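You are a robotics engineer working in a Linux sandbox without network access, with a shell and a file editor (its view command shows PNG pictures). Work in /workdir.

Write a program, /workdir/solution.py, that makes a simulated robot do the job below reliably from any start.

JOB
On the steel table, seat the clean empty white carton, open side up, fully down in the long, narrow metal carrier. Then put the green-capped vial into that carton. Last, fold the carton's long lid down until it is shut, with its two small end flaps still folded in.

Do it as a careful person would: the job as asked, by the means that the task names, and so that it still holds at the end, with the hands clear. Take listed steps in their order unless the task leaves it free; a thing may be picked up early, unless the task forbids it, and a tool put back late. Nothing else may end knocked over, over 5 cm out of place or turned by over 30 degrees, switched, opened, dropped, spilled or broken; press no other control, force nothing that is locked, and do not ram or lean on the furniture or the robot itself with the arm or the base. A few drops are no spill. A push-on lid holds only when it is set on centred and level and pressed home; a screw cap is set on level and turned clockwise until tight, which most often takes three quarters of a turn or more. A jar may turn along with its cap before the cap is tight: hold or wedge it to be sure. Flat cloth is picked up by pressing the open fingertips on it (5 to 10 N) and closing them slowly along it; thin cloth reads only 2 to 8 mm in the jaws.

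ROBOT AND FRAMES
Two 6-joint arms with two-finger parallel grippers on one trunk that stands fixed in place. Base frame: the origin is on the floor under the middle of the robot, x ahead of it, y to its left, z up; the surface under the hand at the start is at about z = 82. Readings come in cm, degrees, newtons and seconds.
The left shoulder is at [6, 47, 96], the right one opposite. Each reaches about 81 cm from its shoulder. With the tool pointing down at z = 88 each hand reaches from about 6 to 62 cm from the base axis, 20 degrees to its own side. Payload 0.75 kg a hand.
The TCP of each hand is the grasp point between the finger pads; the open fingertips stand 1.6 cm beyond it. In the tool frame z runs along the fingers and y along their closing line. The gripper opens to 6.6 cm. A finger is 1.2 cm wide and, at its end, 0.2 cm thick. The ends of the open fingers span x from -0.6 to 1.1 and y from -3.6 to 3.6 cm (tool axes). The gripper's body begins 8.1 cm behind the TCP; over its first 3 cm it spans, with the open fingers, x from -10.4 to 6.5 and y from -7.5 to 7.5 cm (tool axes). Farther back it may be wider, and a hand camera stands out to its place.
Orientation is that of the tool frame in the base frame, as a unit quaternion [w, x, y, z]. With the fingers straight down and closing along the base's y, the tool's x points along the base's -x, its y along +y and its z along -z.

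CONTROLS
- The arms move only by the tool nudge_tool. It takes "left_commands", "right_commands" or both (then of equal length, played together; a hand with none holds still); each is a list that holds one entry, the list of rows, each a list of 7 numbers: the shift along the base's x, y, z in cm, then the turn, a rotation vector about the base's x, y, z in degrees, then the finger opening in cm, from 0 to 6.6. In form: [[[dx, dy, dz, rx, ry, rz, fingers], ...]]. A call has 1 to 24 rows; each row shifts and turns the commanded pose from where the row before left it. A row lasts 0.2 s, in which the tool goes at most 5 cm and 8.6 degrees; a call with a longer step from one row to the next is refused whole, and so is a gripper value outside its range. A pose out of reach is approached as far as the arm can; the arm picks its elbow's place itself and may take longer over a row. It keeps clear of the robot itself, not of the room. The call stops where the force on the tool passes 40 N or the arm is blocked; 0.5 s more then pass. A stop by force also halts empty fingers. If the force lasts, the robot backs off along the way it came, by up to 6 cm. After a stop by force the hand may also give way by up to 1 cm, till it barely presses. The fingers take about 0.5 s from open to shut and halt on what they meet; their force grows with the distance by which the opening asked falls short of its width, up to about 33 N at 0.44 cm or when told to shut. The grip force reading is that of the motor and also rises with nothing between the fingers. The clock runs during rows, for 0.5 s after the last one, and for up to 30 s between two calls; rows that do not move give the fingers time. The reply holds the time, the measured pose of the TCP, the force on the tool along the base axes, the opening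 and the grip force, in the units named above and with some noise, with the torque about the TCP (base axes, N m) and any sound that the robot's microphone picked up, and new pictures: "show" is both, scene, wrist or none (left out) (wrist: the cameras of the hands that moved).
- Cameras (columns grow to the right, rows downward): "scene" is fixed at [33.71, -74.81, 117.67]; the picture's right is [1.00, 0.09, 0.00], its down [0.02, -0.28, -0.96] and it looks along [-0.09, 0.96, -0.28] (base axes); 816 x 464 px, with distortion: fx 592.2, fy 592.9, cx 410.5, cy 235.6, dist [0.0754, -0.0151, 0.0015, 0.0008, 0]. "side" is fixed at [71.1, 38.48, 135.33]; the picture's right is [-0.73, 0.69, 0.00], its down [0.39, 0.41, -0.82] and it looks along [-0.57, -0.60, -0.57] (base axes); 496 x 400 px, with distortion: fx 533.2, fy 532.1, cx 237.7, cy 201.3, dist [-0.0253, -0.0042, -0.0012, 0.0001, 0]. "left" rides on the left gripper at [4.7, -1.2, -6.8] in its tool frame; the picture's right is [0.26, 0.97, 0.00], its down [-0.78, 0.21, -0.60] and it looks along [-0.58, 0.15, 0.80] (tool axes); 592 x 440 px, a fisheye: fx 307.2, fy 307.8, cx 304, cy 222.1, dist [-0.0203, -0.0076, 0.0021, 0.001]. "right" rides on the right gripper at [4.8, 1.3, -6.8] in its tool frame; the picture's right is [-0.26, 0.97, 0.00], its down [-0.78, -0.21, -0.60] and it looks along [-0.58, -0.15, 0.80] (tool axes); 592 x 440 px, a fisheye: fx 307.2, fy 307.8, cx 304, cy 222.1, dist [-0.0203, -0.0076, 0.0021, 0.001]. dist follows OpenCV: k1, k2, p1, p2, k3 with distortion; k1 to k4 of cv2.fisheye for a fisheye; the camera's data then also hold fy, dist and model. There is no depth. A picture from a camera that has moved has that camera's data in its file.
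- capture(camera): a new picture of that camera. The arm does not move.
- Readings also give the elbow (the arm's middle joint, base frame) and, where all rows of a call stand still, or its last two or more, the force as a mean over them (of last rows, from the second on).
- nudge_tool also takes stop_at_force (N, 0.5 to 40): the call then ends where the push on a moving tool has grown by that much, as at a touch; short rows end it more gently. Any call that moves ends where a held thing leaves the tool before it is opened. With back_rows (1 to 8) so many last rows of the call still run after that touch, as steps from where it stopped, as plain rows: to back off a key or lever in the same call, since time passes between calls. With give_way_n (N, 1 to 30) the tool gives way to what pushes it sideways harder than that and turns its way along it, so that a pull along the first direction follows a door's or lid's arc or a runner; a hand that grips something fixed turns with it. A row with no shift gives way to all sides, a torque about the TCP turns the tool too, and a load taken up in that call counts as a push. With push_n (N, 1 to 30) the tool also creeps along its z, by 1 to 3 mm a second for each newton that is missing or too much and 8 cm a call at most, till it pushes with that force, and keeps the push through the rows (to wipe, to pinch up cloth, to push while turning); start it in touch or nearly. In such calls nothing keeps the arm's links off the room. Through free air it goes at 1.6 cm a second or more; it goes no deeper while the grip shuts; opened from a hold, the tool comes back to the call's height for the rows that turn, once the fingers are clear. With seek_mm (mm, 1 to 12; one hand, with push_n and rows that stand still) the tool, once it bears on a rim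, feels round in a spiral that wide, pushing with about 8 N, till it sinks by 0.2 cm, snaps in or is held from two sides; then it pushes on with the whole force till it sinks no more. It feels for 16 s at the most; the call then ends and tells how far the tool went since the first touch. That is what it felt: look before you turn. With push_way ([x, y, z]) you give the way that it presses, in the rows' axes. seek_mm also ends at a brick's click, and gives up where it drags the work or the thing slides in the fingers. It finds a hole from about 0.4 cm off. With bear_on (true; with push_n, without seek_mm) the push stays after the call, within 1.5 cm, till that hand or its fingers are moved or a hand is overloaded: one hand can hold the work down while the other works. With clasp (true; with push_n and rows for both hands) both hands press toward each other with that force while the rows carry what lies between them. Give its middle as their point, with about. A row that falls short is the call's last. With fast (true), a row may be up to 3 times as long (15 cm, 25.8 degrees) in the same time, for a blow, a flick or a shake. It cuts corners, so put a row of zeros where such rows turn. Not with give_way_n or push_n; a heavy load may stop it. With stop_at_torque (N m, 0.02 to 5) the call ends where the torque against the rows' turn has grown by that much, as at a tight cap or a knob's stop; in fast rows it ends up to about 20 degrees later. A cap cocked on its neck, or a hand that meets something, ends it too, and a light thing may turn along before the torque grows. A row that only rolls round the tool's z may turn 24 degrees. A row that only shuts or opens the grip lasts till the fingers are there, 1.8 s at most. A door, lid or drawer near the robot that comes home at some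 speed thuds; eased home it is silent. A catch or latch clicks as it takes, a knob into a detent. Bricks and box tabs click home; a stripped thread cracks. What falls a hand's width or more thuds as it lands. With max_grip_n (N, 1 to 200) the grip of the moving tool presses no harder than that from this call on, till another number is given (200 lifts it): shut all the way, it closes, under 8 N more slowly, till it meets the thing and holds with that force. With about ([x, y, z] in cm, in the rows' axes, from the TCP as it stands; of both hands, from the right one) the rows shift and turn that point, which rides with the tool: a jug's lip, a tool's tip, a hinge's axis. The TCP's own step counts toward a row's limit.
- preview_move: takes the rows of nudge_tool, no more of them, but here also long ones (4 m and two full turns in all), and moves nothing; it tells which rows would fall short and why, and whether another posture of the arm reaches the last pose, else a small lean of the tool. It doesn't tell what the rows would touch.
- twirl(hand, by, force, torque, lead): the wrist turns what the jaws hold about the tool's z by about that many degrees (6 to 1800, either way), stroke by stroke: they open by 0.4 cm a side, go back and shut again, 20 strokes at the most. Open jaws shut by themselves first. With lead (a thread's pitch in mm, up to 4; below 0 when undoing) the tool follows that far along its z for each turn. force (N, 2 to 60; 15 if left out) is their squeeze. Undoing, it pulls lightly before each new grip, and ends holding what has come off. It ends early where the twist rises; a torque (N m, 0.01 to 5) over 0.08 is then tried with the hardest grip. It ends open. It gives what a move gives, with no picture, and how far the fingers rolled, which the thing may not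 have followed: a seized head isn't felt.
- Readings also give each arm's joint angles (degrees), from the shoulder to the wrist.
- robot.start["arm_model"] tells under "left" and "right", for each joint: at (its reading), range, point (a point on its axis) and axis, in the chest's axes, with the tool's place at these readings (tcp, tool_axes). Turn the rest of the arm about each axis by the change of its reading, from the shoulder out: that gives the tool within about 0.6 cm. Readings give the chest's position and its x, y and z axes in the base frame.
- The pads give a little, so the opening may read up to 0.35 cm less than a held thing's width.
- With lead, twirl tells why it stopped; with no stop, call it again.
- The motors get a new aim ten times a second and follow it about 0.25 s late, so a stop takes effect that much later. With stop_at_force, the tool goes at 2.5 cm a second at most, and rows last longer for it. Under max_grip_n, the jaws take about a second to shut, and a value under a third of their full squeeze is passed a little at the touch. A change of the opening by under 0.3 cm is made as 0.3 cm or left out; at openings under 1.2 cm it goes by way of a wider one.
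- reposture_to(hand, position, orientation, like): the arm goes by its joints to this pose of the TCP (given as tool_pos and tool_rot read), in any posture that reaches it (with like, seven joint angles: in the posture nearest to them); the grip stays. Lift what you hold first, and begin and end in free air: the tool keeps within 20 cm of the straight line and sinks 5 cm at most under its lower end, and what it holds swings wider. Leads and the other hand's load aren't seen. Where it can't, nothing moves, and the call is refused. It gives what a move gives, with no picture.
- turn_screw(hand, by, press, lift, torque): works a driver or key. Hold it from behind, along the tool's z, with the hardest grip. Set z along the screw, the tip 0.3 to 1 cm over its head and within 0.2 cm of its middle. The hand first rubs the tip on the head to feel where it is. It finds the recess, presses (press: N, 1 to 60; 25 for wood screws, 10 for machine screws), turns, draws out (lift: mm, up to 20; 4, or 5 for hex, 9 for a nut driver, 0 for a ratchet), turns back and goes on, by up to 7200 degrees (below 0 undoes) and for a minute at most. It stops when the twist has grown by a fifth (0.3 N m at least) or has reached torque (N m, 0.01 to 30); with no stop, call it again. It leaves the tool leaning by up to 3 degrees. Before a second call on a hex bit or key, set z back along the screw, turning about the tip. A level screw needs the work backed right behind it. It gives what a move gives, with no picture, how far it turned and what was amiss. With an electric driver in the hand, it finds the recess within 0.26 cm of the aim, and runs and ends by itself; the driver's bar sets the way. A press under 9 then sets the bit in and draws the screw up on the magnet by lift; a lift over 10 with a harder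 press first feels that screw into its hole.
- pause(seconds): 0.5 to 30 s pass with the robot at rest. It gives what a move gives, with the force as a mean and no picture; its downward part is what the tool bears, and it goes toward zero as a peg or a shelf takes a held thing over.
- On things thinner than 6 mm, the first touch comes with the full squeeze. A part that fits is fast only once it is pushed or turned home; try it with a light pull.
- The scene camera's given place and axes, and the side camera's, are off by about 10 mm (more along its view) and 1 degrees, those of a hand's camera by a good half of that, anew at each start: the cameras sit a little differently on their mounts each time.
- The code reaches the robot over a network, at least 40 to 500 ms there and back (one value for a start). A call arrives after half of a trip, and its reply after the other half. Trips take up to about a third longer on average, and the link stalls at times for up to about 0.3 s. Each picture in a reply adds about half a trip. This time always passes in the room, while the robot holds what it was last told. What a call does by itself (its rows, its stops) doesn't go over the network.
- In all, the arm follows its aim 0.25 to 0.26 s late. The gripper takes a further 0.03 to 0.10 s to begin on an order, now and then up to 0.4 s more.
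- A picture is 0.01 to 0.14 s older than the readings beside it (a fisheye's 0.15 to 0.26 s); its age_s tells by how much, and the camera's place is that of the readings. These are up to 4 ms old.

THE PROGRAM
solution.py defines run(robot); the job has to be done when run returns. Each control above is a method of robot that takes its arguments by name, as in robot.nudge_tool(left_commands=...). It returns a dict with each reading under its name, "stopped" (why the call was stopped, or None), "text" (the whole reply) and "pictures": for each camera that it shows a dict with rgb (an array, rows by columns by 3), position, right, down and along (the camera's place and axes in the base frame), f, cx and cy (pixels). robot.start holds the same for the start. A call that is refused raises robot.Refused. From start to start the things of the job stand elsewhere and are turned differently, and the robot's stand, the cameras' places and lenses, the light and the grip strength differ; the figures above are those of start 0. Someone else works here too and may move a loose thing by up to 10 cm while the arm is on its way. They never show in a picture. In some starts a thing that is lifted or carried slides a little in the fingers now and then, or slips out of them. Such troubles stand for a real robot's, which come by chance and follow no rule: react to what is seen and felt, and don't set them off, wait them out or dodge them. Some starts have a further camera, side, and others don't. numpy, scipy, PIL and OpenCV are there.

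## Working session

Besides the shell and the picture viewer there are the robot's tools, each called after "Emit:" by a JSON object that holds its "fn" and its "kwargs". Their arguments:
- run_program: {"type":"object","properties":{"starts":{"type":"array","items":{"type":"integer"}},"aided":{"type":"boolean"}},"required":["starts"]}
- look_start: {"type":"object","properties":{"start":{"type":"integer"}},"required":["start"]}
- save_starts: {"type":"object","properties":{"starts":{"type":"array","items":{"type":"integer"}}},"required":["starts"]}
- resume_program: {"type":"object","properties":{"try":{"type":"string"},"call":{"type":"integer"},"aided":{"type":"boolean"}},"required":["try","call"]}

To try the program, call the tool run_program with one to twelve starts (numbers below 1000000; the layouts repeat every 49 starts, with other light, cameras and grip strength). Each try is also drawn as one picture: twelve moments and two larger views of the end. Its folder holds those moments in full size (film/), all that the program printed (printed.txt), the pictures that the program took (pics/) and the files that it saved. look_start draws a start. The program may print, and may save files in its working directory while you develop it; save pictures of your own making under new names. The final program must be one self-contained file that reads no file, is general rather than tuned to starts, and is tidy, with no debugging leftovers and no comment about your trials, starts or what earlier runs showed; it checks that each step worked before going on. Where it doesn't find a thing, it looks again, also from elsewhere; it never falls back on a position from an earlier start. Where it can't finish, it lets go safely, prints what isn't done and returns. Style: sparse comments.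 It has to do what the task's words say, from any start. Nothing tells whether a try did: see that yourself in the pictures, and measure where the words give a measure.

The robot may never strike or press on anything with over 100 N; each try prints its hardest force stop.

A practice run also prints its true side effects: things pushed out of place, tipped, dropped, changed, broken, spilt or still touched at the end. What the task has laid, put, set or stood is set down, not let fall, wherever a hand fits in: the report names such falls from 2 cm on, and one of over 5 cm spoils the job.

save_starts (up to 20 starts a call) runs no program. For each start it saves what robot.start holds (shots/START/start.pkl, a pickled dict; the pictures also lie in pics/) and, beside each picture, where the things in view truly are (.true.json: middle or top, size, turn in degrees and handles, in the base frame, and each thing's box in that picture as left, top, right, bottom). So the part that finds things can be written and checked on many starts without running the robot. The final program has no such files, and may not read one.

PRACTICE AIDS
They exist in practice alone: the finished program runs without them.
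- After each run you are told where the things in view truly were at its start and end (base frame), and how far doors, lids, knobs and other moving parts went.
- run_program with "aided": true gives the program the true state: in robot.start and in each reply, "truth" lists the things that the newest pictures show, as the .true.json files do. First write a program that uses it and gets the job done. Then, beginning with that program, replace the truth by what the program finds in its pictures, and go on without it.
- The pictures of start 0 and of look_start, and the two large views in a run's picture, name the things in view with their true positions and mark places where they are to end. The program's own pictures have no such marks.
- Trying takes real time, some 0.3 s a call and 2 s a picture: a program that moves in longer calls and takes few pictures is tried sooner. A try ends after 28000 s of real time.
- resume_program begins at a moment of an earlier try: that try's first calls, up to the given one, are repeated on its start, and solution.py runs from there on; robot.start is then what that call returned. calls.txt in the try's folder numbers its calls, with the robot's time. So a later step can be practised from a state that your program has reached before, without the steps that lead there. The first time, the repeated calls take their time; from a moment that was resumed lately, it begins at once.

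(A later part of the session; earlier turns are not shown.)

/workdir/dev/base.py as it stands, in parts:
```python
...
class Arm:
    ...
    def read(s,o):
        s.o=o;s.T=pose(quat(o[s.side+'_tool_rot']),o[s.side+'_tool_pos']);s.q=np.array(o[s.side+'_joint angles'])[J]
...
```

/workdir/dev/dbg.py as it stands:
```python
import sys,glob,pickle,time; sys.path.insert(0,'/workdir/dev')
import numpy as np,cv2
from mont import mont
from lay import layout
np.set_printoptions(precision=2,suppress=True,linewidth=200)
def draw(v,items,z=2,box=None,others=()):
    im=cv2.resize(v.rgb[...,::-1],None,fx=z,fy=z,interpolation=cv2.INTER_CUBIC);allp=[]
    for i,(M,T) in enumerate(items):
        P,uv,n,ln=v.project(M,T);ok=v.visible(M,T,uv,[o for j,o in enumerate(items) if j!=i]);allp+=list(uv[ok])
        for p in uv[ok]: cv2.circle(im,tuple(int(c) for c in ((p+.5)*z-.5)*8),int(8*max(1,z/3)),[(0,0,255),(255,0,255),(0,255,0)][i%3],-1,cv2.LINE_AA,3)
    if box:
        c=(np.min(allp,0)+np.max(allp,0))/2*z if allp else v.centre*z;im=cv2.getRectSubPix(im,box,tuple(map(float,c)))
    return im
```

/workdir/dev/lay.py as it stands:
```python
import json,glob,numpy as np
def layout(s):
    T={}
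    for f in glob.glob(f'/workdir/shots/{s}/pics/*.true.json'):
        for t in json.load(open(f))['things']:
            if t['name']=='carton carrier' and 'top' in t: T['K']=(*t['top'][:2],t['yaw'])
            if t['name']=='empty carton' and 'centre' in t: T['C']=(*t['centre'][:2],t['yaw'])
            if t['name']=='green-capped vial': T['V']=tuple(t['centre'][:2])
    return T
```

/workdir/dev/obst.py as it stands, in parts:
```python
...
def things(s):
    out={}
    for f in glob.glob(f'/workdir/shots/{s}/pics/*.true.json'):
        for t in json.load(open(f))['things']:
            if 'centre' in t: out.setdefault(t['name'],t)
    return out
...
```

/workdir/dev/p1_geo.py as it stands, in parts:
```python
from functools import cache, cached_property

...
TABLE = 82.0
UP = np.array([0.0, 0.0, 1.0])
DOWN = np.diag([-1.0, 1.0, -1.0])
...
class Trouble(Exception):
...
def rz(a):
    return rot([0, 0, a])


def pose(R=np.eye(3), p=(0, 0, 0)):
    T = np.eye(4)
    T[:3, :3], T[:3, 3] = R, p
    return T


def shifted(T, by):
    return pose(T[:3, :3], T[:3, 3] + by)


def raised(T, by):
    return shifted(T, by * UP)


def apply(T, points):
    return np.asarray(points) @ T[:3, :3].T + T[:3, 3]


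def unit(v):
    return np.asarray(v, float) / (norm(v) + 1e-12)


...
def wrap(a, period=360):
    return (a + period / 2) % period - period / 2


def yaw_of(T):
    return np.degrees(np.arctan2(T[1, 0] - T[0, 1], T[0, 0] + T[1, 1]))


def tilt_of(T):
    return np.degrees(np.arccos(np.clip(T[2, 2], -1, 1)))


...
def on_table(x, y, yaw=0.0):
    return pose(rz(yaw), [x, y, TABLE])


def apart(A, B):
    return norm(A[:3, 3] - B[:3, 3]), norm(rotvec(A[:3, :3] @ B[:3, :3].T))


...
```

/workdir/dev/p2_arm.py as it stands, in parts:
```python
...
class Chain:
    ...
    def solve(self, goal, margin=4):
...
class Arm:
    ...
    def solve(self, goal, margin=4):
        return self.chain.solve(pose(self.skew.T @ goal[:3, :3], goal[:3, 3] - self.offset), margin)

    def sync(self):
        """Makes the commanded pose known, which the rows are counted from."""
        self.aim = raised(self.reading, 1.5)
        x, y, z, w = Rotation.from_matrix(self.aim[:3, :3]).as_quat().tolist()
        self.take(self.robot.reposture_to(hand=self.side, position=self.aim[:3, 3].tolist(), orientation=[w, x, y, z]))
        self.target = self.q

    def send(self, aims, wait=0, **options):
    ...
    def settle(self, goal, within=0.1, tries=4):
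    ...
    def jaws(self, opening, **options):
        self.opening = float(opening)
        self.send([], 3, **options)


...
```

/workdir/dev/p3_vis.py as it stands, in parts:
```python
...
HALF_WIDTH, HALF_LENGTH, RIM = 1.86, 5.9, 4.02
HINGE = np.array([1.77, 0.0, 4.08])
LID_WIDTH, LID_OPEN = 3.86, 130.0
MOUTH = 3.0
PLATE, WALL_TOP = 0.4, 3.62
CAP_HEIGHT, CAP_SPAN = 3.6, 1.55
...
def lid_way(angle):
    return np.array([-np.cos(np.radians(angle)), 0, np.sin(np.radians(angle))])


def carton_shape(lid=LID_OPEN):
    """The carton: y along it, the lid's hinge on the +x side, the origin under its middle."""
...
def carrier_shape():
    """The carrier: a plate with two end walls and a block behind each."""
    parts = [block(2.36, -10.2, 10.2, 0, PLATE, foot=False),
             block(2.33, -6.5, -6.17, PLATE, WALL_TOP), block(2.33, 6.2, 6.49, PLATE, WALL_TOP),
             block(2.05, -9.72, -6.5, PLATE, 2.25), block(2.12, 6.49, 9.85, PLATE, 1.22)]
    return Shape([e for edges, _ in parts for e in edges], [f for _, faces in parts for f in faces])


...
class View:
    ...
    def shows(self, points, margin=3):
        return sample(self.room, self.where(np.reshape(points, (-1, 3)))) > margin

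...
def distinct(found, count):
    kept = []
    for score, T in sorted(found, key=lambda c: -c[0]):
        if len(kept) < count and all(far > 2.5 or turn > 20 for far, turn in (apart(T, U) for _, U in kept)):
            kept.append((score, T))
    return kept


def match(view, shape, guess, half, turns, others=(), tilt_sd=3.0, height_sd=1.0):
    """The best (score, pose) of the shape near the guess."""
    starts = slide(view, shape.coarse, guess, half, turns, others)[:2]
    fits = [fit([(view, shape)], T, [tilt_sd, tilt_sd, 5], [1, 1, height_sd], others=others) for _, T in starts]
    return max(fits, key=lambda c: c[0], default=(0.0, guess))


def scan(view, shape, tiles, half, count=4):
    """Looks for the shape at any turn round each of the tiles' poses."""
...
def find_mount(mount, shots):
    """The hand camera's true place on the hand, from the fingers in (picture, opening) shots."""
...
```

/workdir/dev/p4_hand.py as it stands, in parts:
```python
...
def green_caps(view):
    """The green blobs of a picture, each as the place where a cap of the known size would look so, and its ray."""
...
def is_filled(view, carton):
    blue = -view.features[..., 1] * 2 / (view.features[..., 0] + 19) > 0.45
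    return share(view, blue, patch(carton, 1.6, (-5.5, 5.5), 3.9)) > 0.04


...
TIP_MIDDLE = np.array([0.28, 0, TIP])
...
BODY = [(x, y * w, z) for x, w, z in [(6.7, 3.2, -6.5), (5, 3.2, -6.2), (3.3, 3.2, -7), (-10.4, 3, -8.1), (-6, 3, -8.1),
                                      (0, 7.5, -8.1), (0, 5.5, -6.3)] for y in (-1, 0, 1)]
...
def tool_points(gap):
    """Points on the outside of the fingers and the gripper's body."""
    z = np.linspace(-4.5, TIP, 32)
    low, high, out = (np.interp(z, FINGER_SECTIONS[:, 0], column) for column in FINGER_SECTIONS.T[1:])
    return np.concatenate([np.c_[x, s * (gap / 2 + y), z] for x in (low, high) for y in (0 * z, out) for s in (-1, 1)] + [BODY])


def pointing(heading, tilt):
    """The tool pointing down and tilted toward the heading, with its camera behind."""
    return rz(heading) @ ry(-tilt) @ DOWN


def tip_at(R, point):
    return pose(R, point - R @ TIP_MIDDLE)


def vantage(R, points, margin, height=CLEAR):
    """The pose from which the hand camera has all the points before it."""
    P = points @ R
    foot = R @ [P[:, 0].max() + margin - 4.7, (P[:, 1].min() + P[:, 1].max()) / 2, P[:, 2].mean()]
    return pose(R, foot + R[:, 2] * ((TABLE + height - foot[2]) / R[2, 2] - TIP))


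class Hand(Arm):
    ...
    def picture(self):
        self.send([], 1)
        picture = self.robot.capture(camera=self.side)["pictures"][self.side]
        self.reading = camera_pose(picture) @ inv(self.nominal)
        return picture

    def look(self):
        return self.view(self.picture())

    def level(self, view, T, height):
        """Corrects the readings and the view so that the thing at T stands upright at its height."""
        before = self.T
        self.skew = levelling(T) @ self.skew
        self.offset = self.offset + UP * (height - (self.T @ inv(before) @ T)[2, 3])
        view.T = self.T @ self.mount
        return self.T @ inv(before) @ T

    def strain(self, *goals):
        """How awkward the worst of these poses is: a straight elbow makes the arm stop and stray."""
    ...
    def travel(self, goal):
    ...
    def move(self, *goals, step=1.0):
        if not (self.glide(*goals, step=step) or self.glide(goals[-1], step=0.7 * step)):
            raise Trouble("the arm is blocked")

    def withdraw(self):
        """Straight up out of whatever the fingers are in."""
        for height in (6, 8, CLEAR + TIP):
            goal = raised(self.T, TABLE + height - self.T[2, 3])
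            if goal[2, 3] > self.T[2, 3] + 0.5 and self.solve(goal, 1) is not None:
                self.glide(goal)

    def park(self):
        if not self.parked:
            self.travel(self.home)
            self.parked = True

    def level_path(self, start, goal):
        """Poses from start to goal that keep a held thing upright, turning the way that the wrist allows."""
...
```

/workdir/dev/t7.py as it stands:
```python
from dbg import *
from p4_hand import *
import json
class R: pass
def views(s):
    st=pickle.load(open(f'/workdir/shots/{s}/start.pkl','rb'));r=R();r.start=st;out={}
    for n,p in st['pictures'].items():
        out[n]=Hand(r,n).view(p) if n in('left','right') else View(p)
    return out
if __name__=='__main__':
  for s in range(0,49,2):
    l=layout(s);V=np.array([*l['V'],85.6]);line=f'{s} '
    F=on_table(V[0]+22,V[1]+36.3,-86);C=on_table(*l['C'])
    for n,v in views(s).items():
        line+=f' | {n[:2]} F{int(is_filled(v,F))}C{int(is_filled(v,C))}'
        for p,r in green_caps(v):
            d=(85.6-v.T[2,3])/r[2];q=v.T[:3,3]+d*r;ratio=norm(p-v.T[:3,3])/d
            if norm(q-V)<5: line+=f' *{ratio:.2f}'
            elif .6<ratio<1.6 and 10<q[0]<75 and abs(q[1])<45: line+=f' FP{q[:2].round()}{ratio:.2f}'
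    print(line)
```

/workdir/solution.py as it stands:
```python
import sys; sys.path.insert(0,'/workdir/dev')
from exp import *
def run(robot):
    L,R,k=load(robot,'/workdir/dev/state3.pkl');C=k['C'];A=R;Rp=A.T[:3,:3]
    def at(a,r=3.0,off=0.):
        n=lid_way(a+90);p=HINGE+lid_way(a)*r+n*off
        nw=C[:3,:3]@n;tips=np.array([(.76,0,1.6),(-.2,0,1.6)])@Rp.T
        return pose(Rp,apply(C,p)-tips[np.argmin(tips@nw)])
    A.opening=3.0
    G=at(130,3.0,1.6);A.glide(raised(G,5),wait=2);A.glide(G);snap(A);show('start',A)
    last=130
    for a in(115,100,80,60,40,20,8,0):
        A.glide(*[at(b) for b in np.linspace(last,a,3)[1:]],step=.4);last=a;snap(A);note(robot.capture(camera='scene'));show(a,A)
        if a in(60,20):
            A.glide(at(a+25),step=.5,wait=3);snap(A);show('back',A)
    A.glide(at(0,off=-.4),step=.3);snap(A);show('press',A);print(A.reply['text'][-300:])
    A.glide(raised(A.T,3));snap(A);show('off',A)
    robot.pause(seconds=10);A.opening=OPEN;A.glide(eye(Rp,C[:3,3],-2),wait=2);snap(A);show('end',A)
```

```bash
cd /workdir; cat > dev/p5_plan.py <<'E'
from p4_hand import *


# ---------------------------------------------------------------- room to move

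# Boxes in a thing's own frame: x from, x to, y from, y to, top.
CARTON_BOXES = np.array([(-1.9, -1.8, -5.9, 5.9, RIM), (-1.9, 1.9, -5.9, -MOUTH, RIM), (-1.9, 1.9, MOUTH, 5.9, RIM)]
                        + [(1.77 + 0.64 * r, 4.3, -5.9, 5.9, 4.2 + 0.77 * r) for r in np.linspace(0, LID_WIDTH, 14)])
CARRIER_BOXES = np.array([(-2.4, 2.4, -10.2, 10.2, PLATE), (-2.4, 2.4, -6.5, -6.2, WALL_TOP),
                          (-2.4, 2.4, 6.2, 6.5, WALL_TOP), (-2.1, 2.1, -9.8, -6.5, 2.3), (-2.1, 2.1, 6.5, 9.8, 2.3)])
OTHER_BOXES = np.array([(-2, 2, -7.3, 7.3, 7.2), (2, 4.2, -6, 6, 7.3)])
VIAL_BOXES = np.array([(-0.8, 0.8, -0.8, 0.8, 3.8)])
CARTON_POINTS = np.array([(x, y, z) for x, z in [(-1.9, 0), (0, 0), (1.9, 0), (3, 5.3), (4.3, 6.9)]
                          for y in np.linspace(-5.9, 5.9, 9)])
VIAL_POINTS = np.array([(x, y, 0) for x in (-0.8, 0.8) for y in (-0.8, 0.8)])


def lack(points, obstacles, margin):
    """How far the points must rise to be clear of the (pose, boxes) obstacles."""
    worst = TABLE - points[:, 2].min()
    for T, boxes in obstacles:
        x, y, z = apply(inv(T), points).T[:, :, None]
        over = (x > boxes[:, 0] - margin) & (x < boxes[:, 1] + margin) & (y > boxes[:, 2] - margin) & (y < boxes[:, 3] + margin)
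        if over.any():
            worst = max(worst, (boxes[:, 4] - z)[over].max())
    return worst


# ---------------------------------------------------------------- grips and routes

PINCH, VIAL_OPEN, VIAL_FREE = 2.2, 3.6, 2.2
CARRY = 6.0
RELAY = 6.0

Grip = namedtuple("Grip", "cost T")
Leg = namedtuple("Leg", "cost hand grip source target")


def carton_grips():
    """Pinches on the wall opposite the lid, the hand leaning along the carton, as near the camera's end as the flap allows."""
    grips = []
    for side, tilt in product((1, -1), range(-20, 46, 5)):
        c, s = np.cos(np.radians(tilt)), np.sin(np.radians(tilt))
        back = min(1.6, 2.5 - 0.9 / c - 1.8 * s)
        T = tip_at(pointing(90 * side, tilt), [-HALF_WIDTH, -side * back, RIM - 1.8 * c])
        grips.append(Grip(((tilt - 5) / 18) ** 2, T))
    return grips


def vial_grips():
    return [Grip((tilt / 22) ** 2, tip_at(R, 3.0 * UP + 0.9 * R[:, 2])) for tilt in range(0, 46, 5) for R in [pointing(0, tilt)]]


def best_place(hand, grip, places, gap, obstacles, margin=0.8, drop=0.0):
    """The (cost, pose) of the easiest of the (cost, pose) places with this grip; a thing may be let go from up to drop higher."""
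    best = np.inf, None
    for cost, T in places:
        G = T @ grip.T
        if cost < best[0]:
            cost += hand.strain(G, raised(G, CARRY))
        if cost < best[0]:
            short = max(0, lack(apply(G, tool_points(gap)), obstacles, margin))
            cost += 3 * short + 8 * max(0, short - drop)
            best = min(best, (cost, raised(T, min(short, drop))), key=lambda b: b[0])
    return best


def best_leg(hands, grips, take, put):
    legs = [Leg(np.inf, None, None, None, None)]
    for hand, grip in product(hands, grips):
        bound = min(leg.cost for leg in legs) - grip.cost
        first, source = take(hand, grip) if bound > 0 else (np.inf, None)
        if first < bound:
            second, target = put(hand, grip)
            legs.append(Leg(grip.cost + first + second, hand, grip.T, source, target))
    return min(legs, key=lambda leg: leg.cost)


def route(hands, grips, take, put, stops):
    """The first leg of the easiest way, direct or by a stop on the table; take, put and the stops rate a hand and grip."""
    grips = sorted(grips, key=lambda grip: grip.cost)
    best = best_leg(hands, grips, take, put)
    cost, direct = best.cost, True
    if cost > RELAY:
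        take, put = remembered(take), remembered(put)
        for stop in stops():
            second = best_leg(hands, grips[::2], put, stop).cost + RELAY
            first = best_leg(hands, grips[::2], take, stop) if second < cost else None
            if first and first.cost + second < cost:
                best, cost, direct = first, first.cost + second, False
    if cost == np.inf:
        raise Trouble("it is out of reach")
    return best._replace(cost=cost), direct


def remembered(rate):
    known = {}

    def recall(hand, grip):
        key = hand.side, id(grip)
        if key not in known:
            known[key] = rate(hand, grip)
        return known[key]
    return recall


def lid_push(R, along, angle, off=0.0):
    """The pose in the carton's frame at which the shut fingers touch the back of the lid."""
    way, out = lid_way(angle), lid_way(angle + 90)
    points = (tool_points(0.0)[:-len(BODY)] - TIP_MIDDLE) @ R.T
    depth = (-points @ out)[points @ way < LID_WIDTH - 2.9].max()
    return tip_at(R, HINGE + [0, along, 0] + 2.9 * way + (depth + off) * out)


def plan_fold(hands, carton, obstacles):
    """The easiest (cost, hand, turn in the carton's frame, place along the lid) for folding the lid."""
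    best = np.inf, None, None, None
    for tilt, heading in product(range(0, 46, 9), range(0, 360, 15)):
        R = pointing(heading, tilt)
        points = (tool_points(0.0)[:-len(BODY)] - TIP_MIDDLE) @ R.T
        overhang = (points[points[:, 2] < 0.4, 0].min() - points[points[:, 2] < 2.0, 0].min()) / 1.6
        for along in (0, -2, 2):
            base = (tilt / 25) ** 2 + (max(0, overhang - 0.15) / 0.25) ** 2 + abs(along) / 3
            if base >= best[0]:
                continue
            start = shifted(lid_push(R, along, LID_OPEN), [1, 0, 0])
            path = [carton @ T for T in (start, raised(start, 3), lid_push(R, along, 60), lid_push(R, along, 0))]
            for hand in hands:
                cost = base + hand.strain(*path)
                if cost < best[0]:
                    cost += 8 * max(0, lack(np.concatenate([apply(T, tool_points(0.0)) for T in path]), obstacles, 0.8))
                    best = min(best, (cost, hand, R, along), key=lambda b: b[0])
    return best
E
sed -i 's/^from functools import cache, cached_property/from collections import namedtuple\nfrom functools import cache, cached_property\nfrom itertools import product/' dev/p1_geo.py
cat > dev/p6_job.py <<'E'
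from p5_plan import *


# ---------------------------------------------------------------- the job

CARTON, CARRIER = carton_shape(), carrier_shape()
TILES = [on_table(x, y) for x in range(23, 64, 10) for y in range(-25, 26, 10)]


def grounded(view, T):
    """The pose turned about the camera till it stands on the table."""
    eye = view.T[:3, 3]
    ray = T[:3, 3] - eye
    return on_table(*(eye[:2] + unit(ray[:2]) * np.sqrt(max(1, ray @ ray - (eye[2] - TABLE) ** 2))), yaw_of(T))


def alike(A, B):
    return norm(A[:2, 3] - B[:2, 3]) < 4.5 and abs(wrap(yaw_of(A) - yaw_of(B), 180)) < 15


def round_about(T, reach=9):
    return [on_table(T[0, 3] + x, T[1, 3] + y) for x in (-reach, 0, reach) for y in (-reach, 0, reach)]


class Job:
    def __init__(self, robot):
        self.robot = robot
        self.hands = [Hand(robot, side) for side in ("left", "right")]
        self.carton = self.carrier = self.vial = self.holding = None
        self.filled = []
        self.seated = self.loaded = self.shut = False
        pictures = robot.start["pictures"]
        self.fixed = [name for name in ("scene", "side") if name in pictures]
        self.first_views = [View(pictures[name]) for name in self.fixed] + [h.view(pictures[h.side]) for h in self.hands]

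    def get_ready(self):
        for hand in self.hands:
            hand.sync()
            hand.park()
            if hand.mount_score < 0.85:
                shots = [(self.robot.start["pictures"][hand.side], self.robot.start[hand.side + "_opening"])]
                hand.mount, hand.mount_score = find_mount(hand.nominal, shots + [(hand.picture(), hand.gap)])

    def use(self, hand):
        for other in self.hands:
            if other is not hand:
                other.park()
        return hand

    # -- finding things

    def viewpoint(self, points, along=None, margin=2.5, height=12):
        best = np.inf, None, None
        for hand, tilt in product(self.hands, (0, 10, 20, 30, 45)):
            for heading in hand.heading(points.mean(0)) + np.arange(-90, 91, 15):
                G = vantage(pointing(heading, tilt), points, margin, height)
                askew = 0 if along is None else np.sin(np.radians(heading - along)) ** 2
                cost = hand.strain(G) + (tilt / 20) ** 2 + 2 * askew + 0.7 * hand.parked
                best = min(best, (cost, hand, G), key=lambda b: b[0])
        return best[1:]

    def overviews(self):
        """Sets of pictures of the table, each from somewhere else."""
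        if self.first_views:
            views, self.first_views = self.first_views, None
            yield views
        for hand in self.hands:
            hand.park()
        yield [View(self.robot.capture(camera=name)["pictures"][name]) for name in self.fixed]
        for x, y in [(30, 12), (30, -12), (44, 14), (44, -10), (20, 0)]:
            hand = self.use(self.hands[int(y < 0)])
            hand.travel(pose(pointing(hand.heading(np.array([x, y])) / 3, 10), [x - 4, y, TABLE + 22]))
            yield [hand.look()]

    def sightings(self, views, shape, tiles):
        found = []
        for view in views:
            for score, T in scan(view, shape, tiles, 5.5):
                if shape is CARTON and score > 0.55 and is_filled(view, T):
                    self.note_filled(grounded(view, T))
                elif score > 0.5:
                    found.append((score, grounded(view, T)))
        if shape is CARTON:
            found = [(score, T) for score, T in found if not any(alike(T, F) for F in self.filled)]
        pooled = [(sum((s - 0.45) ** 2 for s, U in found if alike(T, U)) + score / 100, T) for score, T in found]
        kept = []
        for _, T in sorted(pooled, key=lambda c: -c[0]):
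            if not any(alike(T, U) for U in kept):
                kept.append(T)
        return kept

    def note_filled(self, T, close=False):
        if close:
            self.filled = [F for F in self.filled if not alike(F, T)]
        if not any(alike(F, T) for F in self.filled):
            self.filled.append(T)

    def recognise(self, view, shape, guess, half=3.0, turn=9):
        """The pose of the thing if it is near the guess."""
        other, place = (CARRIER, self.carrier) if shape is CARTON else (CARTON, self.carton)
        others = [] if place is None else [(other, place)]
        score, T = match(view, shape, guess, half, range(-turn, turn + 1, 3), others)
        score, T = max((score, T), match(view, shape, T, 1.0, (0,), others), key=lambda c: c[0])
        log("recognise", view=view, shape=shape, T=T, score=score, guess=guess)
        if score < (0.6 if shape is CARTON else 0.52) or view.shows(apply(T, shape.points)).mean() < 0.6:
            return None
        if shape is CARTON and is_filled(view, T):
            return self.note_filled(grounded(view, T), close=True)
        return T

    def guesses(self, shape, last):
        if last is not None:
            yield last
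        for views in self.overviews():
            yield from self.sightings(views, shape, TILES)[:3]

    def locate(self, shape, last):
        """Looks closely at the likeliest places till one bears out."""
        for guess in self.guesses(shape, last):
            for _ in range(2):
                hand, G = self.viewpoint(apply(guess, shape.points), yaw_of(guess) + 90)
                if hand is None:
                    break
                self.use(hand).travel(G)
                view = hand.look()
                T = self.recognise(view, shape, guess)
                if T is not None:
                    T = hand.level(view, T, TABLE)
                    self.check_filled(view)
                    return T
                nearby = self.sightings([view], shape, round_about(guess))
                if not nearby:
                    break
                guess = nearby[0]
        raise Trouble("the %s isn't found" % ("carton" if shape is CARTON else "carrier"))

    def check_filled(self, view):
        for F in self.filled:
            if view.shows(apply(F, CARTON.points)).mean() > 0.7:
                score, T = match(view, CARTON, F, 3.5, range(-9, 10, 3), tilt_sd=1.5, height_sd=0.4)
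                if score > 0.55 and is_filled(view, T):
                    self.note_filled(on_table(*T[:2, 3], yaw_of(T)), close=True)

    def sight(self, hand, R, shape, guess, height=TABLE, margin=1.0):
        """Looks at a thing with the hand turned as it will be for the work, which cancels the arm's errors."""
        hand.travel(vantage(R, apply(guess, shape.points), margin))
        view = hand.look()
        T = self.recognise(view, shape, guess, 2.5, 6)
        if T is None:
            raise Trouble("a thing is no longer where it was")
        T = hand.level(view, T, height)
        self.check_filled(view)
        return T

    def caps(self, views):
        found = []
        for view in views:
            eye = view.T[:3, 3]
            for point, ray in green_caps(view):
                for height in (CAP_HEIGHT, 0.8):
                    far = (TABLE + height - eye[2]) / ray[2]
                    odd = abs(np.log(norm(point - eye) / abs(far)))
                    x, y, _ = eye + far * ray
                    if far > 0 and odd < 0.35 and 12 < x < 70 and abs(y) < 42:
                        found.append((odd + 0.1 * (height < 1) + far / 500, on_table(x, y)))
        return [T for _, T in distinct([(-odd, T) for odd, T in found], 3)]

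    def cap_near(self, view, guess, within):
        points = [p for p, _ in green_caps(view) if norm(p[:2] - guess[:2, 3]) < within and -1 < p[2] - TABLE < 6.5]
        return min(points, key=lambda p: norm(p[:2] - guess[:2, 3]), default=None)

    def locate_vial(self):
        def guesses():
            if self.vial is not None:
                yield self.vial
            for views in self.overviews():
                yield from self.caps(views)

        for guess in guesses():
            hand, G = self.viewpoint(apply(guess, VIAL_POINTS), margin=5)
            if hand is not None:
                self.use(hand).travel(G)
                view = hand.look()
                cap = self.cap_near(view, guess, 14)
                log("vial", view=view, cap=cap)
                if cap is not None:
                    return on_table(*cap[:2])
        raise Trouble("the vial isn't found")

    # -- planning

    def obstacles(self, *kinds):
        known = [(self.carton, CARTON_BOXES), (self.carrier, CARRIER_BOXES), (self.vial, VIAL_BOXES)]
        return [(F, OTHER_BOXES) for F in self.filled] + [(T, b) for T, b in known if T is not None and any(b is k for k in kinds)]

    def free_spots(self, points, yaws, obstacles):
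        """Places on the table among the known things."""
        xs = [T[0, 3] for T in (self.carton, self.carrier, self.vial) if T is not None]
        for x, y, yaw in product(np.arange(min(xs), min(xs) + 17, 3), range(-9, 16, 3), yaws):
            T = on_table(x, y, yaw)
            P = apply(T, points)
            if P[:, 0].min() > min(xs) - 2.5 and lack(P, obstacles, 2.0) <= 0:
                yield T

    def vial_places(self, carton):
        return [(0.3 * abs(y) + abs(x), carton @ pose(rz(turn), [x, y, 0.35]))
                for x, y in [(0, 0), (0.4, 0), (0, 1.5), (0, -1.5)] for turn in range(0, 360, 15)]

    def plan_carton(self):
        around = self.obstacles(CARRIER_BOXES, VIAL_BOXES)
        seats = []
        for end in (0, 180):
            T = self.carrier @ pose(rz(end), PLATE * UP)
            later = [(T, CARTON_BOXES)] + self.obstacles(CARRIER_BOXES)
            load = min(grip.cost + best_place(self.hands[1], grip, self.vial_places(T)[:24], VIAL_FREE, later, 0.3, 1.5)[0]
                       for grip in vial_grips()[::3])
            seats.append((min(plan_fold(self.hands, T, later[1:])[0], 30) + min(load, 10), T))
        easiest = min(cost for cost, _ in seats)
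        seats = [(cost - easiest, T) for cost, T in seats]

        def at(places):
            return lambda hand, grip: best_place(hand, grip, places, PINCH, around)
        return route(self.hands, carton_grips(), at([(0, self.carton)]), at(seats),
                     lambda: (at([(0, T)]) for T in self.free_spots(CARTON_POINTS, range(0, 360, 20), around)))

    def plan_vial(self):
        around = self.obstacles(CARTON_BOXES, CARRIER_BOXES)

        def at(T):
            places = [(0, T @ pose(rz(turn))) for turn in range(0, 360, 15)]
            return lambda hand, grip: best_place(hand, grip, places, VIAL_OPEN, around)
        places = self.vial_places(self.carton)
        return route(self.hands, vial_grips(), at(self.vial),
                     lambda hand, grip: best_place(hand, grip, places, VIAL_FREE, around, 0.3, 1.5),
                     lambda: (at(T) for T in self.free_spots(VIAL_POINTS, [0], around)))
E
cat > dev/t8.py <<'E'
from dbg import *
import p6_job
from p6_job import *
from t7 import R
st=pickle.load(open('/workdir/shots/0/start.pkl','rb'));r=R();r.start=st
J=Job(r)
def tilt(g): return round(np.degrees(np.arccos(-g[2,2])))
def el(leg): return [round(leg.hand.solve(T@leg.grip)[2]) for T in(leg.source,leg.target)]
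for s in range(int(sys.argv[1]),49,int(sys.argv[2])):
    l=layout(s);t=time.time()
    J.carton=on_table(*l['C']);J.carrier=on_table(*l['K']);J.vial=on_table(*l['V']);J.filled=[on_table(l['V'][0]+22,l['V'][1]+36.3,-86)]
    line=f'{s:2}'
    try:
        for i in range(3):
            leg,d=J.plan_carton();J.carton=leg.target
            line+=f' C:{leg.hand.side[0]} t{tilt(leg.grip)} e{el(leg)} c{leg.cost:.1f}'+('' if d else f' via{leg.target[:2,3].round()}')
            if d: break
        for i in range(3):
            leg,d=J.plan_vial();J.vial=leg.target
            line+=f' V:{leg.hand.side[0]} t{tilt(leg.grip)} e{el(leg)} c{leg.cost:.1f}'+(f' drop{leg.target[2,3]-82.6:.1f}' if d else f' via{leg.target[:2,3].round()}')
            if d: break
        c,h,Rr,a=plan_fold(J.hands,J.carton,J.obstacles(CARRIER_BOXES))
        line+=f' L:{h.side[0]} t{tilt(Rr)} h{round(yaw_of(Rr@DOWN))} a{a} c{c:.1f}'
    except Trouble as e: line+=str(e)
    print(line,f'{time.time()-t:.0f}s',flush=True)
E
cd dev; export OMP_NUM_THREADS=1; (timeout 550 python t8.py 0 2 > /tmp/a.txt 2>&1 &) ; timeout 550 python t8.py 1 2 > /tmp/b.txt 2>&1; sleep 5; cat /tmp/a.txt /tmp/b.txt | sort -n
```

```text
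 0 C:r t25 e[66, 108] c1.3 V:r t0 e[121, 86] c0.0 drop0.2 L:r t0 h0 a0 c0.0 0s
 1 C:l t20 e[73, 61] c3.6 V:l t30 e[59, 65] c2.5 drop0.2 L:r t27 h150 a0 c1.2 0s
 2 C:l t25 e[90, 64] c2.4 V:r t10 e[105, 68] c0.2 drop0.2 L:r t18 h105 a0 c1.3 0s
 3 C:l t15 e[109, 66] c0.3 V:r t5 e[100, 70] c0.1 drop0.2 L:r t9 h180 a0 c0.2 0s
 4 C:l t10 e[93, 62] c2.2 V:l t35 e[57, 95] c3.5 drop0.2 L:r t27 h120 a0 c1.5 0s
 5 C:l t20 e[125, 61] c1.1 V:r t5 e[111, 67] c0.1 drop0.2 L:r t9 h180 a0 c0.2 0s
 6 C:l t15 e[92, 65] c0.4 V:r t15 e[108, 68] c0.5 drop0.2 L:r t18 h-165 a0 c0.5 0s
 7 C:l t30 e[91, 63] c2.2 V:l t40 e[64, 64] c7.4 drop1.5 L:l t27 h-135 a0 c1.2 1s
 8 C:l t20 e[56, 61] c12.4 via[40. -3.] C:r t5 e[70, 87] c0.5 V:r t0 e[94, 75] c0.0 drop0.2 L:r t0 h0 a-2 c0.7 1s
 9 C:l t10 e[117, 67] c0.2 V:r t20 e[129, 62] c1.1 drop0.2 L:l t9 h180 a0 c0.2 0s
10 C:l t5 e[114, 65] c0.8 V:r t20 e[121, 64] c0.9 drop0.2 L:l t27 h-120 a0 c1.8 0s
11 C:r t25 e[60, 109] c1.8 V:r t0 e[121, 87] c0.0 drop0.2 L:r t0 h0 a0 c0.0 0s
12 C:r t25 e[51, 87] c6.9 V:r t10 e[114, 64] c0.3 drop0.2 L:r t27 h105 a0 c2.2 1s
13 C:l t20 e[71, 55] c6.0 V:r t25 e[120, 63] c1.4 drop0.2 L:r t18 h150 a0 c0.7 0s
14 C:l t5 e[101, 75] c6.9 via[32.  3.] C:r t10 e[68, 91] c0.2 V:r t0 e[122, 78] c0.0 drop0.2 L:r t9 h180 a0 c0.3 0s
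15 C:l t5 e[125, 66] c1.1 V:l t30 e[64, 88] c2.0 drop0.2 L:l t0 h0 a2 c0.7 0s
16 C:l t5 e[65, 83] c0.5 V:r t5 e[112, 65] c0.1 drop0.2 L:l t0 h0 a0 c0.7 0s
17 C:l t5 e[112, 87] c0.4 V:r t15 e[119, 63] c0.6 drop0.2 L:r t18 h165 a0 c0.5 0s
18 C:l t45 e[86, 48] c10.8 V:r t20 e[106, 64] c0.9 drop0.2 L:l t36 h-135 a0 c2.4 1s
19 C:l t45 e[106, 55] c6.9 V:l t40 e[58, 58] c9.3 drop1.6 L:l t36 h-120 a0 c2.3 1s
20 C:r t10 e[64, 108] c0.2 V:r t0 e[116, 98] c0.0 drop0.2 L:r t0 h0 a0 c0.0 0s
21 C:l t35 e[59, 57] c5.1 V:r t0 e[105, 68] c0.0 drop0.2 L:r t9 h180 a0 c0.2 0s
22 C:l t10 e[125, 69] c0.1 V:r t0 e[111, 66] c0.0 drop0.2 L:r t9 h180 a0 c0.2 0s
23 C:r t35 e[57, 100] c4.6 V:r t10 e[116, 64] c0.3 drop0.2 L:r t18 h105 a0 c1.3 0s
24 C:r t20 e[60, 103] c1.5 V:r t0 e[110, 94] c0.0 drop0.2 L:r t0 h0 a0 c0.0 0s
25 C:r t40 e[51, 85] c7.1 V:r t5 e[109, 67] c0.1 drop0.2 L:r t9 h180 a0 c0.2 1s
26 C:r t30 e[64, 105] c2.4 V:r t0 e[116, 78] c0.0 drop0.2 L:r t0 h0 a0 c0.5 0s
27 C:l t25 e[117, 61] c1.7 V:r t5 e[115, 68] c0.1 drop0.2 L:r t9 h180 a0 c0.2 0s
28 C:l t5 e[66, 88] c58.0 V:l t35 e[59, 75] c3.4 drop0.2 L:l t0 h0 a0 c0.2 0s
29 C:l t15 e[114, 62] c0.7 V:r t0 e[119, 89] c0.1 drop0.2 L:r t0 h0 a0 c0.2 0s
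30 C:l t5 e[96, 65] c0.2 V:r t0 e[121, 90] c0.0 drop0.2 L:r t9 h180 a0 c0.2 0s
31 C:l t40 e[94, 43] c36.5 V:r t0 e[89, 67] c16.9 via[42. -9.] V:l t40 e[66, 51] c10.9 drop1.6 L:l t45 h120 a0 c3.5 1s
32 C:l t15 e[62, 68] c20.8 via[47. 12.] C:l t45 e[62, 48] c12.8 V:r t10 e[95, 67] c11.9 via[44. -6.] V:l t40 e[71, 59] c5.7 drop0.8 L:r t45 h120 a0 c3.2 1s
33 C:l t45 e[115, 54] c7.2 V:r t20 e[116, 63] c1.0 drop0.2 L:r t18 h165 a0 c0.5 1s
34 C:l t20 e[89, 49] c8.1 V:r t0 e[98, 76] c0.0 drop0.2 L:r t9 h180 a0 c0.2 1s
35 C:r t35 e[57, 114] c3.8 V:r t0 e[132, 84] c0.0 drop0.2 L:r t0 h0 a0 c0.0 0s
36 C:l t25 e[81, 63] c3.5 V:r t30 e[129, 60] c4.1 drop0.7 L:r t27 h150 a0 c1.2 0s
37 C:r t20 e[70, 63] c0.9 V:r t5 e[123, 65] c0.1 drop0.2 L:r t9 h180 a0 c0.2 0s
38 C:l t25 e[117, 56] c2.9 V:r t20 e[126, 65] c0.9 drop0.2 L:r t18 h165 a0 c0.5 0s
39 C:l t5 e[82, 75] c6.2 via[31.  0.] C:r t5 e[66, 93] c0.2 V:r t0 e[119, 91] c0.0 drop0.2 L:r t9 h180 a0 c0.2 1s
40 C:l t25 e[70, 61] c2.8 V:r t10 e[108, 73] c7.0 via[38. -3.] V:l t20 e[68, 70] c0.8 drop0.2 L:l t18 h165 a0 c0.5 1s
41 C:l t10 e[71, 61] c1.6 V:r t0 e[120, 71] c0.0 drop0.2 L:r t9 h180 a0 c0.2 0s
42 C:l t5 e[108, 73] c0.1 V:r t10 e[127, 63] c0.4 drop0.2 L:l t9 h180 a0 c0.2 0s
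43 C:l t25 e[146, 61] c1.7 V:r t0 e[120, 90] c0.0 drop0.2 L:r t0 h0 a0 c0.0 0s
44 C:l t35 e[117, 59] c3.9 V:r t0 e[123, 99] c0.0 drop0.2 L:r t9 h180 a0 c0.3 0s
45 C:l t0 e[72, 99] c9.1 via[34. 12.] C:r t30 e[61, 80] c2.4 V:r t0 e[106, 73] c0.0 drop0.2 L:r t9 h180 a0 c0.2 1s
46 C:l t10 e[83, 65] c0.2 V:r t0 e[113, 72] c0.0 drop0.2 L:r t9 h180 a0 c0.2 0s
47 C:l t15 e[81, 64] c0.8 V:r t0 e[97, 75] c0.0 drop0.2 L:r t9 h180 a0 c0.2 0s
48 C:r t20 e[61, 111] c1.4 V:r t0 e[131, 102] c0.0 drop0.2 L:r t9 h180 a0 c0.2 0s
```

```bash
cd /workdir; python - <<'E'
import re
p='dev/p5_plan.py';s=open(p).read()
s=s.replace('''CARTON_BOXES = np.array([(-1.9, -1.8, -5.9, 5.9, RIM), (-1.9, 1.9, -5.9, -MOUTH, RIM), (-1.9, 1.9, MOUTH, 5.9, RIM)]
                        + [(1.77 + 0.64 * r, 4.3, -5.9, 5.9, 4.2 + 0.77 * r) for r in np.linspace(0, LID_WIDTH, 14)])''',
'''LID_BOXES = [(1.77 + 0.64 * r, 4.3, -5.9, 5.9, 4.2 + 0.77 * r) for r in np.linspace(0, LID_WIDTH, 14)]
CARTON_BOXES = np.array([(-1.9, -1.8, -5.9, 5.9, RIM), (-1.9, 1.9, -5.9, -MOUTH, RIM), (-1.9, 1.9, MOUTH, 5.9, RIM)] + LID_BOXES)''')
s=s.replace("OTHER_BOXES = np.array([(-2, 2, -7.3, 7.3, 7.2), (2, 4.2, -6, 6, 7.3)])","FILLED_BOXES = np.array([(-1.9, 1.9, -5.9, 5.9, 4.2), (-1.8, 1.8, -7.1, -5.8, 6.9), (-1.8, 1.8, 5.8, 7.1, 6.9)] + LID_BOXES)")
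s=s.replace("cost += 3 * short + 8 * max(0, short - drop)","cost += 4 * short + 8 * max(0, short - drop)")
open(p,'w').write(s)
p='dev/p6_job.py';s=open(p).read()
s=s.replace('OTHER_BOXES','FILLED_BOXES')
s+='''
    # -- carrying

    def carry(self, hand, goal, points, obstacles):
        """Lifts the held points clear of all on the way and takes them level to over the goal."""
        start = hand.T
        bottom = [apply(T, points)[:, 2].min() for T in (start, goal)]
        height = CARRY
        for _ in range(2):
            ends = [raised(T, TABLE + height - z) for T, z in zip((start, goal), bottom)]
            path = hand.level_path(*ends)
            outline = np.concatenate([points, tool_points(0.0)])
            height += max(0, 0.7 + max(lack(apply(T, outline), obstacles, 1.2) for T in path))
        ends = [raised(T, TABLE + height - z) for T, z in zip((start, goal), bottom)]
        hand.move(*hand.level_path(*ends), step=1.5)

    # -- the carton

    def pinch(self, hand, grip):
        """Takes the carton by its wall; returns the hand's pose in the carton's frame."""
        R = (self.carton @ grip)[:3, :3]
        self.carton = self.sight(hand, R, CARTON, self.carton)
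        hand.opening = PINCH
        over = raised(self.carton @ grip, 3.2)
        hand.move(raised(over, 3), over)
        view = hand.look()
        score, T = fit([(view, CARTON)], self.carton, [0.7, 0.7, 1.5], [0.3, 0.3, 0.25], (10, 6, 4, 3))
        log("low", view=view, shape=CARTON, T=T, score=score, guess=self.carton)
        if score < 0.45:
            raise Trouble("the carton has moved")
        self.carton = hand.level(view, T, TABLE)
        G = self.carton @ grip
        hand.move(raised(G, 2.4), G, step=0.6)
        hand.settle(G, 0.15, 2)
        if apart(hand.T, G)[0] > 0.6:
            raise Trouble("the fingers didn't get into the carton")
        hand.jaws(0, max_grip_n=200)
        self.holding = hand
        felt = inv(self.carton) @ hand.T
        return pose(grip[:3, :3], [grip[0, 3], *felt[1:3, 3]])

    def held_carton(self, hand, grip):
        view = hand.look()
        log("held", view=view, hand=hand, grip=grip)
        return grip

    def release(self, hand, opening):
        hand.jaws(opening)
        self.holding = None
        hand.move(raised(hand.T, 3), step=0.7)
        hand.withdraw()
        hand.opening = OPEN

    def insert(self, hand, grip, seat):
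        """Lowers the near end past its wall, moves up to that wall and brings the far end down."""
        near = np.sign(grip[1, 0])

        def at(shift, height, pitch):
            return seat @ pose(rx(-near * pitch), [0, near * shift, height]) @ grip
        hand.move(at(-0.6, 5, 7))
        hand.settle(at(-0.6, 5, 7), 0.15, 2)
        hand.move(at(-0.6, 3.2, 7), at(0.5, 3.2, 7), at(0.4, 2, 0), at(0.25, 0, 0), at(0.25, -0.35, 0), step=0.4)
        return hand.T[2, 3] - at(0.25, 0, 0)[2, 3]

    def seat_carton(self):
        self.carrier = self.locate(CARRIER, self.carrier)
        self.carton = self.locate(CARTON, self.carton)
        if self.vial is None:
            self.vial = next(iter(self.caps(self.start_views)), None)
        leg, direct = self.plan_carton()
        log("leg", leg=leg, direct=direct)
        hand, target = self.use(leg.hand), leg.target
        if direct:
            end = inv(self.carrier) @ target
            self.carrier = self.sight(hand, (target @ leg.grip)[:3, :3], CARRIER, self.carrier)
            target, trued = self.carrier @ end, (hand.skew, hand.offset)
        grip = self.pinch(hand, leg.grip)
        self.held_carton(hand, grip)
        hand.move(raised(hand.T, CARRY))
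        grip = self.held_carton(hand, grip)
        around = self.obstacles(CARRIER_BOXES, VIAL_BOXES)
        if not direct:
            self.carry(hand, target @ grip, apply(inv(grip), CARTON_POINTS), around)
            grip = self.held_carton(hand, grip)
            hand.move(raised(target @ grip, 1.5))
            hand.move(raised(target @ grip, -0.4), step=0.4)
            self.carton = target
            return self.release(hand, 1.6)
        hand.skew, hand.offset = trued
        near = np.sign(grip[1, 0])
        self.carry(hand, target @ pose(p=[3.5, near * 4, 0]) @ grip, apply(inv(grip), CARTON_POINTS), around)
        log("hover", view=hand.look(), hand=hand, grip=grip, K=self.carrier)
        hand.move(target @ pose(p=[0, near * 3, 4.6]) @ grip)
        log("hover", view=hand.look(), hand=hand, grip=grip, K=self.carrier)
        lag = self.insert(hand, grip, target)
        log("seated", view=hand.look(), hand=hand, grip=grip, K=self.carrier, lag=lag)
        self.carton = target
        self.release(hand, 1.6)
        self.carrier = self.sight(hand, (target @ grip)[:3, :3], CARRIER, self.carrier)
        self.seated = True

    # -- the vial

    def grasp_vial(self, hand, grip):
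        for height in (5.5, 3.2):
            G = self.vial @ grip
            hand.opening = VIAL_OPEN
            back = shifted(G, -height * G[:3, 2] / 2 + height * UP / 2)
            if height > 4:
                hand.travel(raised(back, TABLE + CLEAR + TIP - back[2, 3]))
            hand.move(back)
            view = hand.look()
            cap = self.cap_near(view, self.vial, 4)
            log("vial", view=view, cap=cap)
            if cap is None:
                raise Trouble("the vial has moved")
            hand.offset = hand.offset + UP * (TABLE + CAP_HEIGHT - cap[2])
            self.vial = pose(self.vial[:3, :3], [*cap[:2], TABLE])
        G = self.vial @ grip
        hand.move(shifted(G, -2.2 * G[:3, 2]), G, step=0.6)
        hand.settle(G, 0.15, 2)
        hand.jaws(0, max_grip_n=12)
        hand.send([], 2)
        if not 1.1 < hand.gap < 1.9:
            raise Trouble("the vial was missed")
        self.holding = hand

    def held_vial(self, hand, grip):
        view = hand.look()
        log("heldvial", view=view, hand=hand, grip=grip)
        if hand.gap < 1.0:
            self.holding = None
            raise Trouble("the vial slipped out")
        return view

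    def load_vial(self):
        self.vial = self.locate_vial()
        leg, direct = self.plan_vial()
        log("leg", leg=leg, direct=direct)
        hand, target, grip = self.use(leg.hand), leg.target, leg.grip
        if direct:
            place = inv(self.carton) @ target
            self.carton = self.sight(hand, (target @ grip)[:3, :3], CARTON, self.carton, TABLE + PLATE)
            target, trued = self.carton @ place, (hand.skew, hand.offset)
        self.vial = leg.source
        self.grasp_vial(hand, grip)
        self.held_vial(hand, grip)
        hand.move(raised(hand.T, CARRY))
        self.held_vial(hand, grip)
        around = self.obstacles(CARRIER_BOXES, CARTON_BOXES)
        if direct:
            hand.skew, hand.offset = trued
        self.carry(hand, target @ grip, apply(inv(grip), VIAL_POINTS), around)
        view = self.held_vial(hand, grip)
        if direct:
            score, T = match(view, CARTON, self.carton, 1.0, (-3, 0, 3), [(CARRIER, self.carrier)], 1.0, 0.3)
            log("recognise", view=view, shape=CARTON, T=T, score=score, guess=self.carton)
            if score < 0.5:
                raise Trouble("the carton has moved")
            self.carton = hand.level(view, T, TABLE + PLATE)
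            target = self.carton @ place
        G = target @ grip
        hand.move(raised(G, 4.4 if direct else 1.5))
        hand.settle(raised(G, 4.4 if direct else 1.5), 0.15, 2)
        hand.move(G if direct else raised(G, -0.1), step=0.5)
        self.vial = target
        self.release(hand, VIAL_FREE if direct else VIAL_OPEN)
        if direct:
            self.carton = self.sight(hand, G[:3, :3], CARTON, self.carton, TABLE + PLATE)
            self.loaded = True

    # -- the lid

    def fold_lid(self):
        cost, hand, R, along = plan_fold(self.hands, self.carton, self.obstacles(CARRIER_BOXES))
        if hand is None:
            raise Trouble("the lid is out of reach")
        self.use(hand).opening = OPEN
        self.carton = C = self.sight(hand, C3(self.carton) @ R, CARTON, self.carton, TABLE + PLATE)
        hand.opening = 0.0
        start = C @ shifted(lid_push(R, along, LID_OPEN), [1, 0, 0])
        hand.move(raised(start, 4))
        hand.move(start)
        hand.move(*[C @ lid_push(R, along, a) for a in np.linspace(LID_OPEN, 0, 14)], C @ lid_push(R, along, 0, -0.4), step=0.4)
        log("folded", hand=hand)
        hand.move(raised(hand.T, 3))
        hand.opening = OPEN
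        hand.withdraw()
        hand.travel(vantage(C3(C) @ R, apply(C, CARTON.points), 1.0))
        log("shut", view=hand.look(), T=C)
        self.shut = True

    def let_go(self):
        for hand in self.hands:
            if self.holding is hand:
                hand.jaws(2.2)
                self.holding = None
            if not hand.parked:
                hand.withdraw()
                hand.opening = OPEN


def C3(T):
    return T[:3, :3]


def run(robot):
    job = Job(robot)
    job.start_views = job.first_views
    job.get_ready()
    for _ in range(8):
        try:
            if not job.seated:
                job.seat_carton()
            elif not job.loaded:
                job.load_vial()
            elif not job.shut:
                job.fold_lid()
            else:
                break
        except Trouble as trouble:
            print("Trying again:", trouble)
            job.let_go()
    for hand in job.hands:
        hand.park()
'''
open(p,'w').write(s)
E
cat > dev/footer.py <<'E'


# ---- development only
import os, pickle, sys, time
np.set_printoptions(precision=2, suppress=True, linewidth=200)
TRUTH, RECORDS, STATE = {}, [], {}


def note(reply):
    for t in reply.get("truth", []) or []:
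        old = dict(TRUTH)
        if t["name"] == "carton carrier" and "top" in t: TRUTH["K"] = on_table(*t["top"][:2], t["yaw"])
        if t["name"] == "empty carton" and "centre" in t:
            TRUTH["C"] = pose(rz(t["yaw"]), np.array(t["centre"]) - [0, 0, 2.05]); TRUTH["ct"] = t["tilt"]
        if t["name"] == "green-capped vial": TRUTH["V"] = np.array(t["centre"]); TRUTH["vt"] = t["tilt"]
        if t["name"] == "carton lid" and "C" in TRUTH and norm(np.array(t["pivot"]) - apply(TRUTH["C"], HINGE)) < 2: TRUTH["lid"] = t["now"]


class Spy:
    def __init__(self, robot):
        self._r = robot; self.n = 0; note(robot.start)

    def __getattr__(self, name):
        f = getattr(self._r, name)
        if name in ("start", "Refused"): return f
        def call(**k):
            self.n += 1; o = f(**k); note(o)
            if o.get("stopped"): print("  #%d STOP" % self.n, o["stopped"])
            if "sound" in o.get("text", "") or "heard" in o.get("text", ""): print("  #%d" % self.n, [l for l in o["text"].splitlines() if "sound" in l or "heard" in l])
            STATE["t"] = o.get("t", STATE.get("t")); return o
        return call


def log(tag, **k):
    line = "#%d %s" % (STATE["spy"].n, tag); rec = dict(tag=tag, truth=dict(TRUTH), n=STATE["spy"].n)
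    for key, v in k.items():
        if key == "view": rec["view"] = {a: b for a, b in v.__dict__.items() if a in ("rgb", "T", "f", "centre", "k", "fisheye")}
        elif key == "hand": rec["hand"] = dict(side=v.side, T=v.T, mount=v.mount, gap=v.gap); line += " gap %.2f" % v.gap
        elif key == "shape": rec["shape"] = "K" if v is CARRIER else "C"; line += " " + rec["shape"]
        elif key == "leg": line += " %s c%.1f t%d" % (v.hand.side, v.cost, round(np.degrees(np.arccos(-v.grip[2, 2]))))
        else:
            rec[key] = v
            if key == "T": line += " %s y%d t%.1f" % (v[:3, 3].round(1), yaw_of(v), tilt_of(v))
            elif np.ndim(v) < 2: line += " %s=%s" % (key, np.round(v, 2) if v is not None and not isinstance(v, str) else v)
    if "view" in k:
        for h in STATE["job"].hands:
            if apart(h.T @ h.mount, k["view"].T)[0] < 0.5: rec["hand"] = dict(side=h.side, T=h.T, mount=h.mount, gap=h.gap)
    if "C" in TRUTH and "K" in TRUTH:
        rel = inv(TRUTH["K"]) @ TRUTH["C"]
        line += " || C%s y%d t%d" % (TRUTH["C"][:3, 3].round(1), yaw_of(TRUTH["C"]), TRUTH["ct"])
        if norm(rel[:2, 3]) < 3: line += " rel%s %d" % (rel[:3, 3].round(2), wrap(yaw_of(rel), 180))
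        line += " K%s" % TRUTH["K"][:2, 3].round(1)
        if "V" in TRUTH: line += " V%s t%d" % (TRUTH["V"].round(1), TRUTH["vt"])
        line += " lid%s" % TRUTH.get("lid")
    print(line); RECORDS.append(rec)


_run, _init = run, Job.__init__
def _spied(self, robot):
    STATE["job"] = self; _init(self, robot)
Job.__init__ = _spied


def run(robot):
    STATE["spy"] = Spy(robot); t = time.time()
    try: _run(STATE["spy"])
    finally:
        pickle.dump(RECORDS, open("records.pkl", "wb")); print("END t=%s real=%d" % (STATE.get("t"), time.time() - t))
        print("\n" * 0)
E
cat > dev/build.py <<'E'
import sys,re
parts=['p1_geo','p2_arm','p3_vis','p4_hand','p5_plan','p6_job']
src=''
for i,p in enumerate(parts):
    s=open(f'/workdir/dev/{p}.py').read()
    s=re.sub(r'^from p\d_\w+ import \*\n','',s)
    src+=s
if 'final' in sys.argv:
    src=re.sub(r'^ *log\(.*\)\n','',src,flags=re.M)
else: src+=open('/workdir/dev/footer.py').read()
open('/workdir/solution.py','w').write(src);compile(src,'solution.py','exec');print(len(src.splitlines()),'lines')
E
python dev/build.py
```

```text
1406 lines
```

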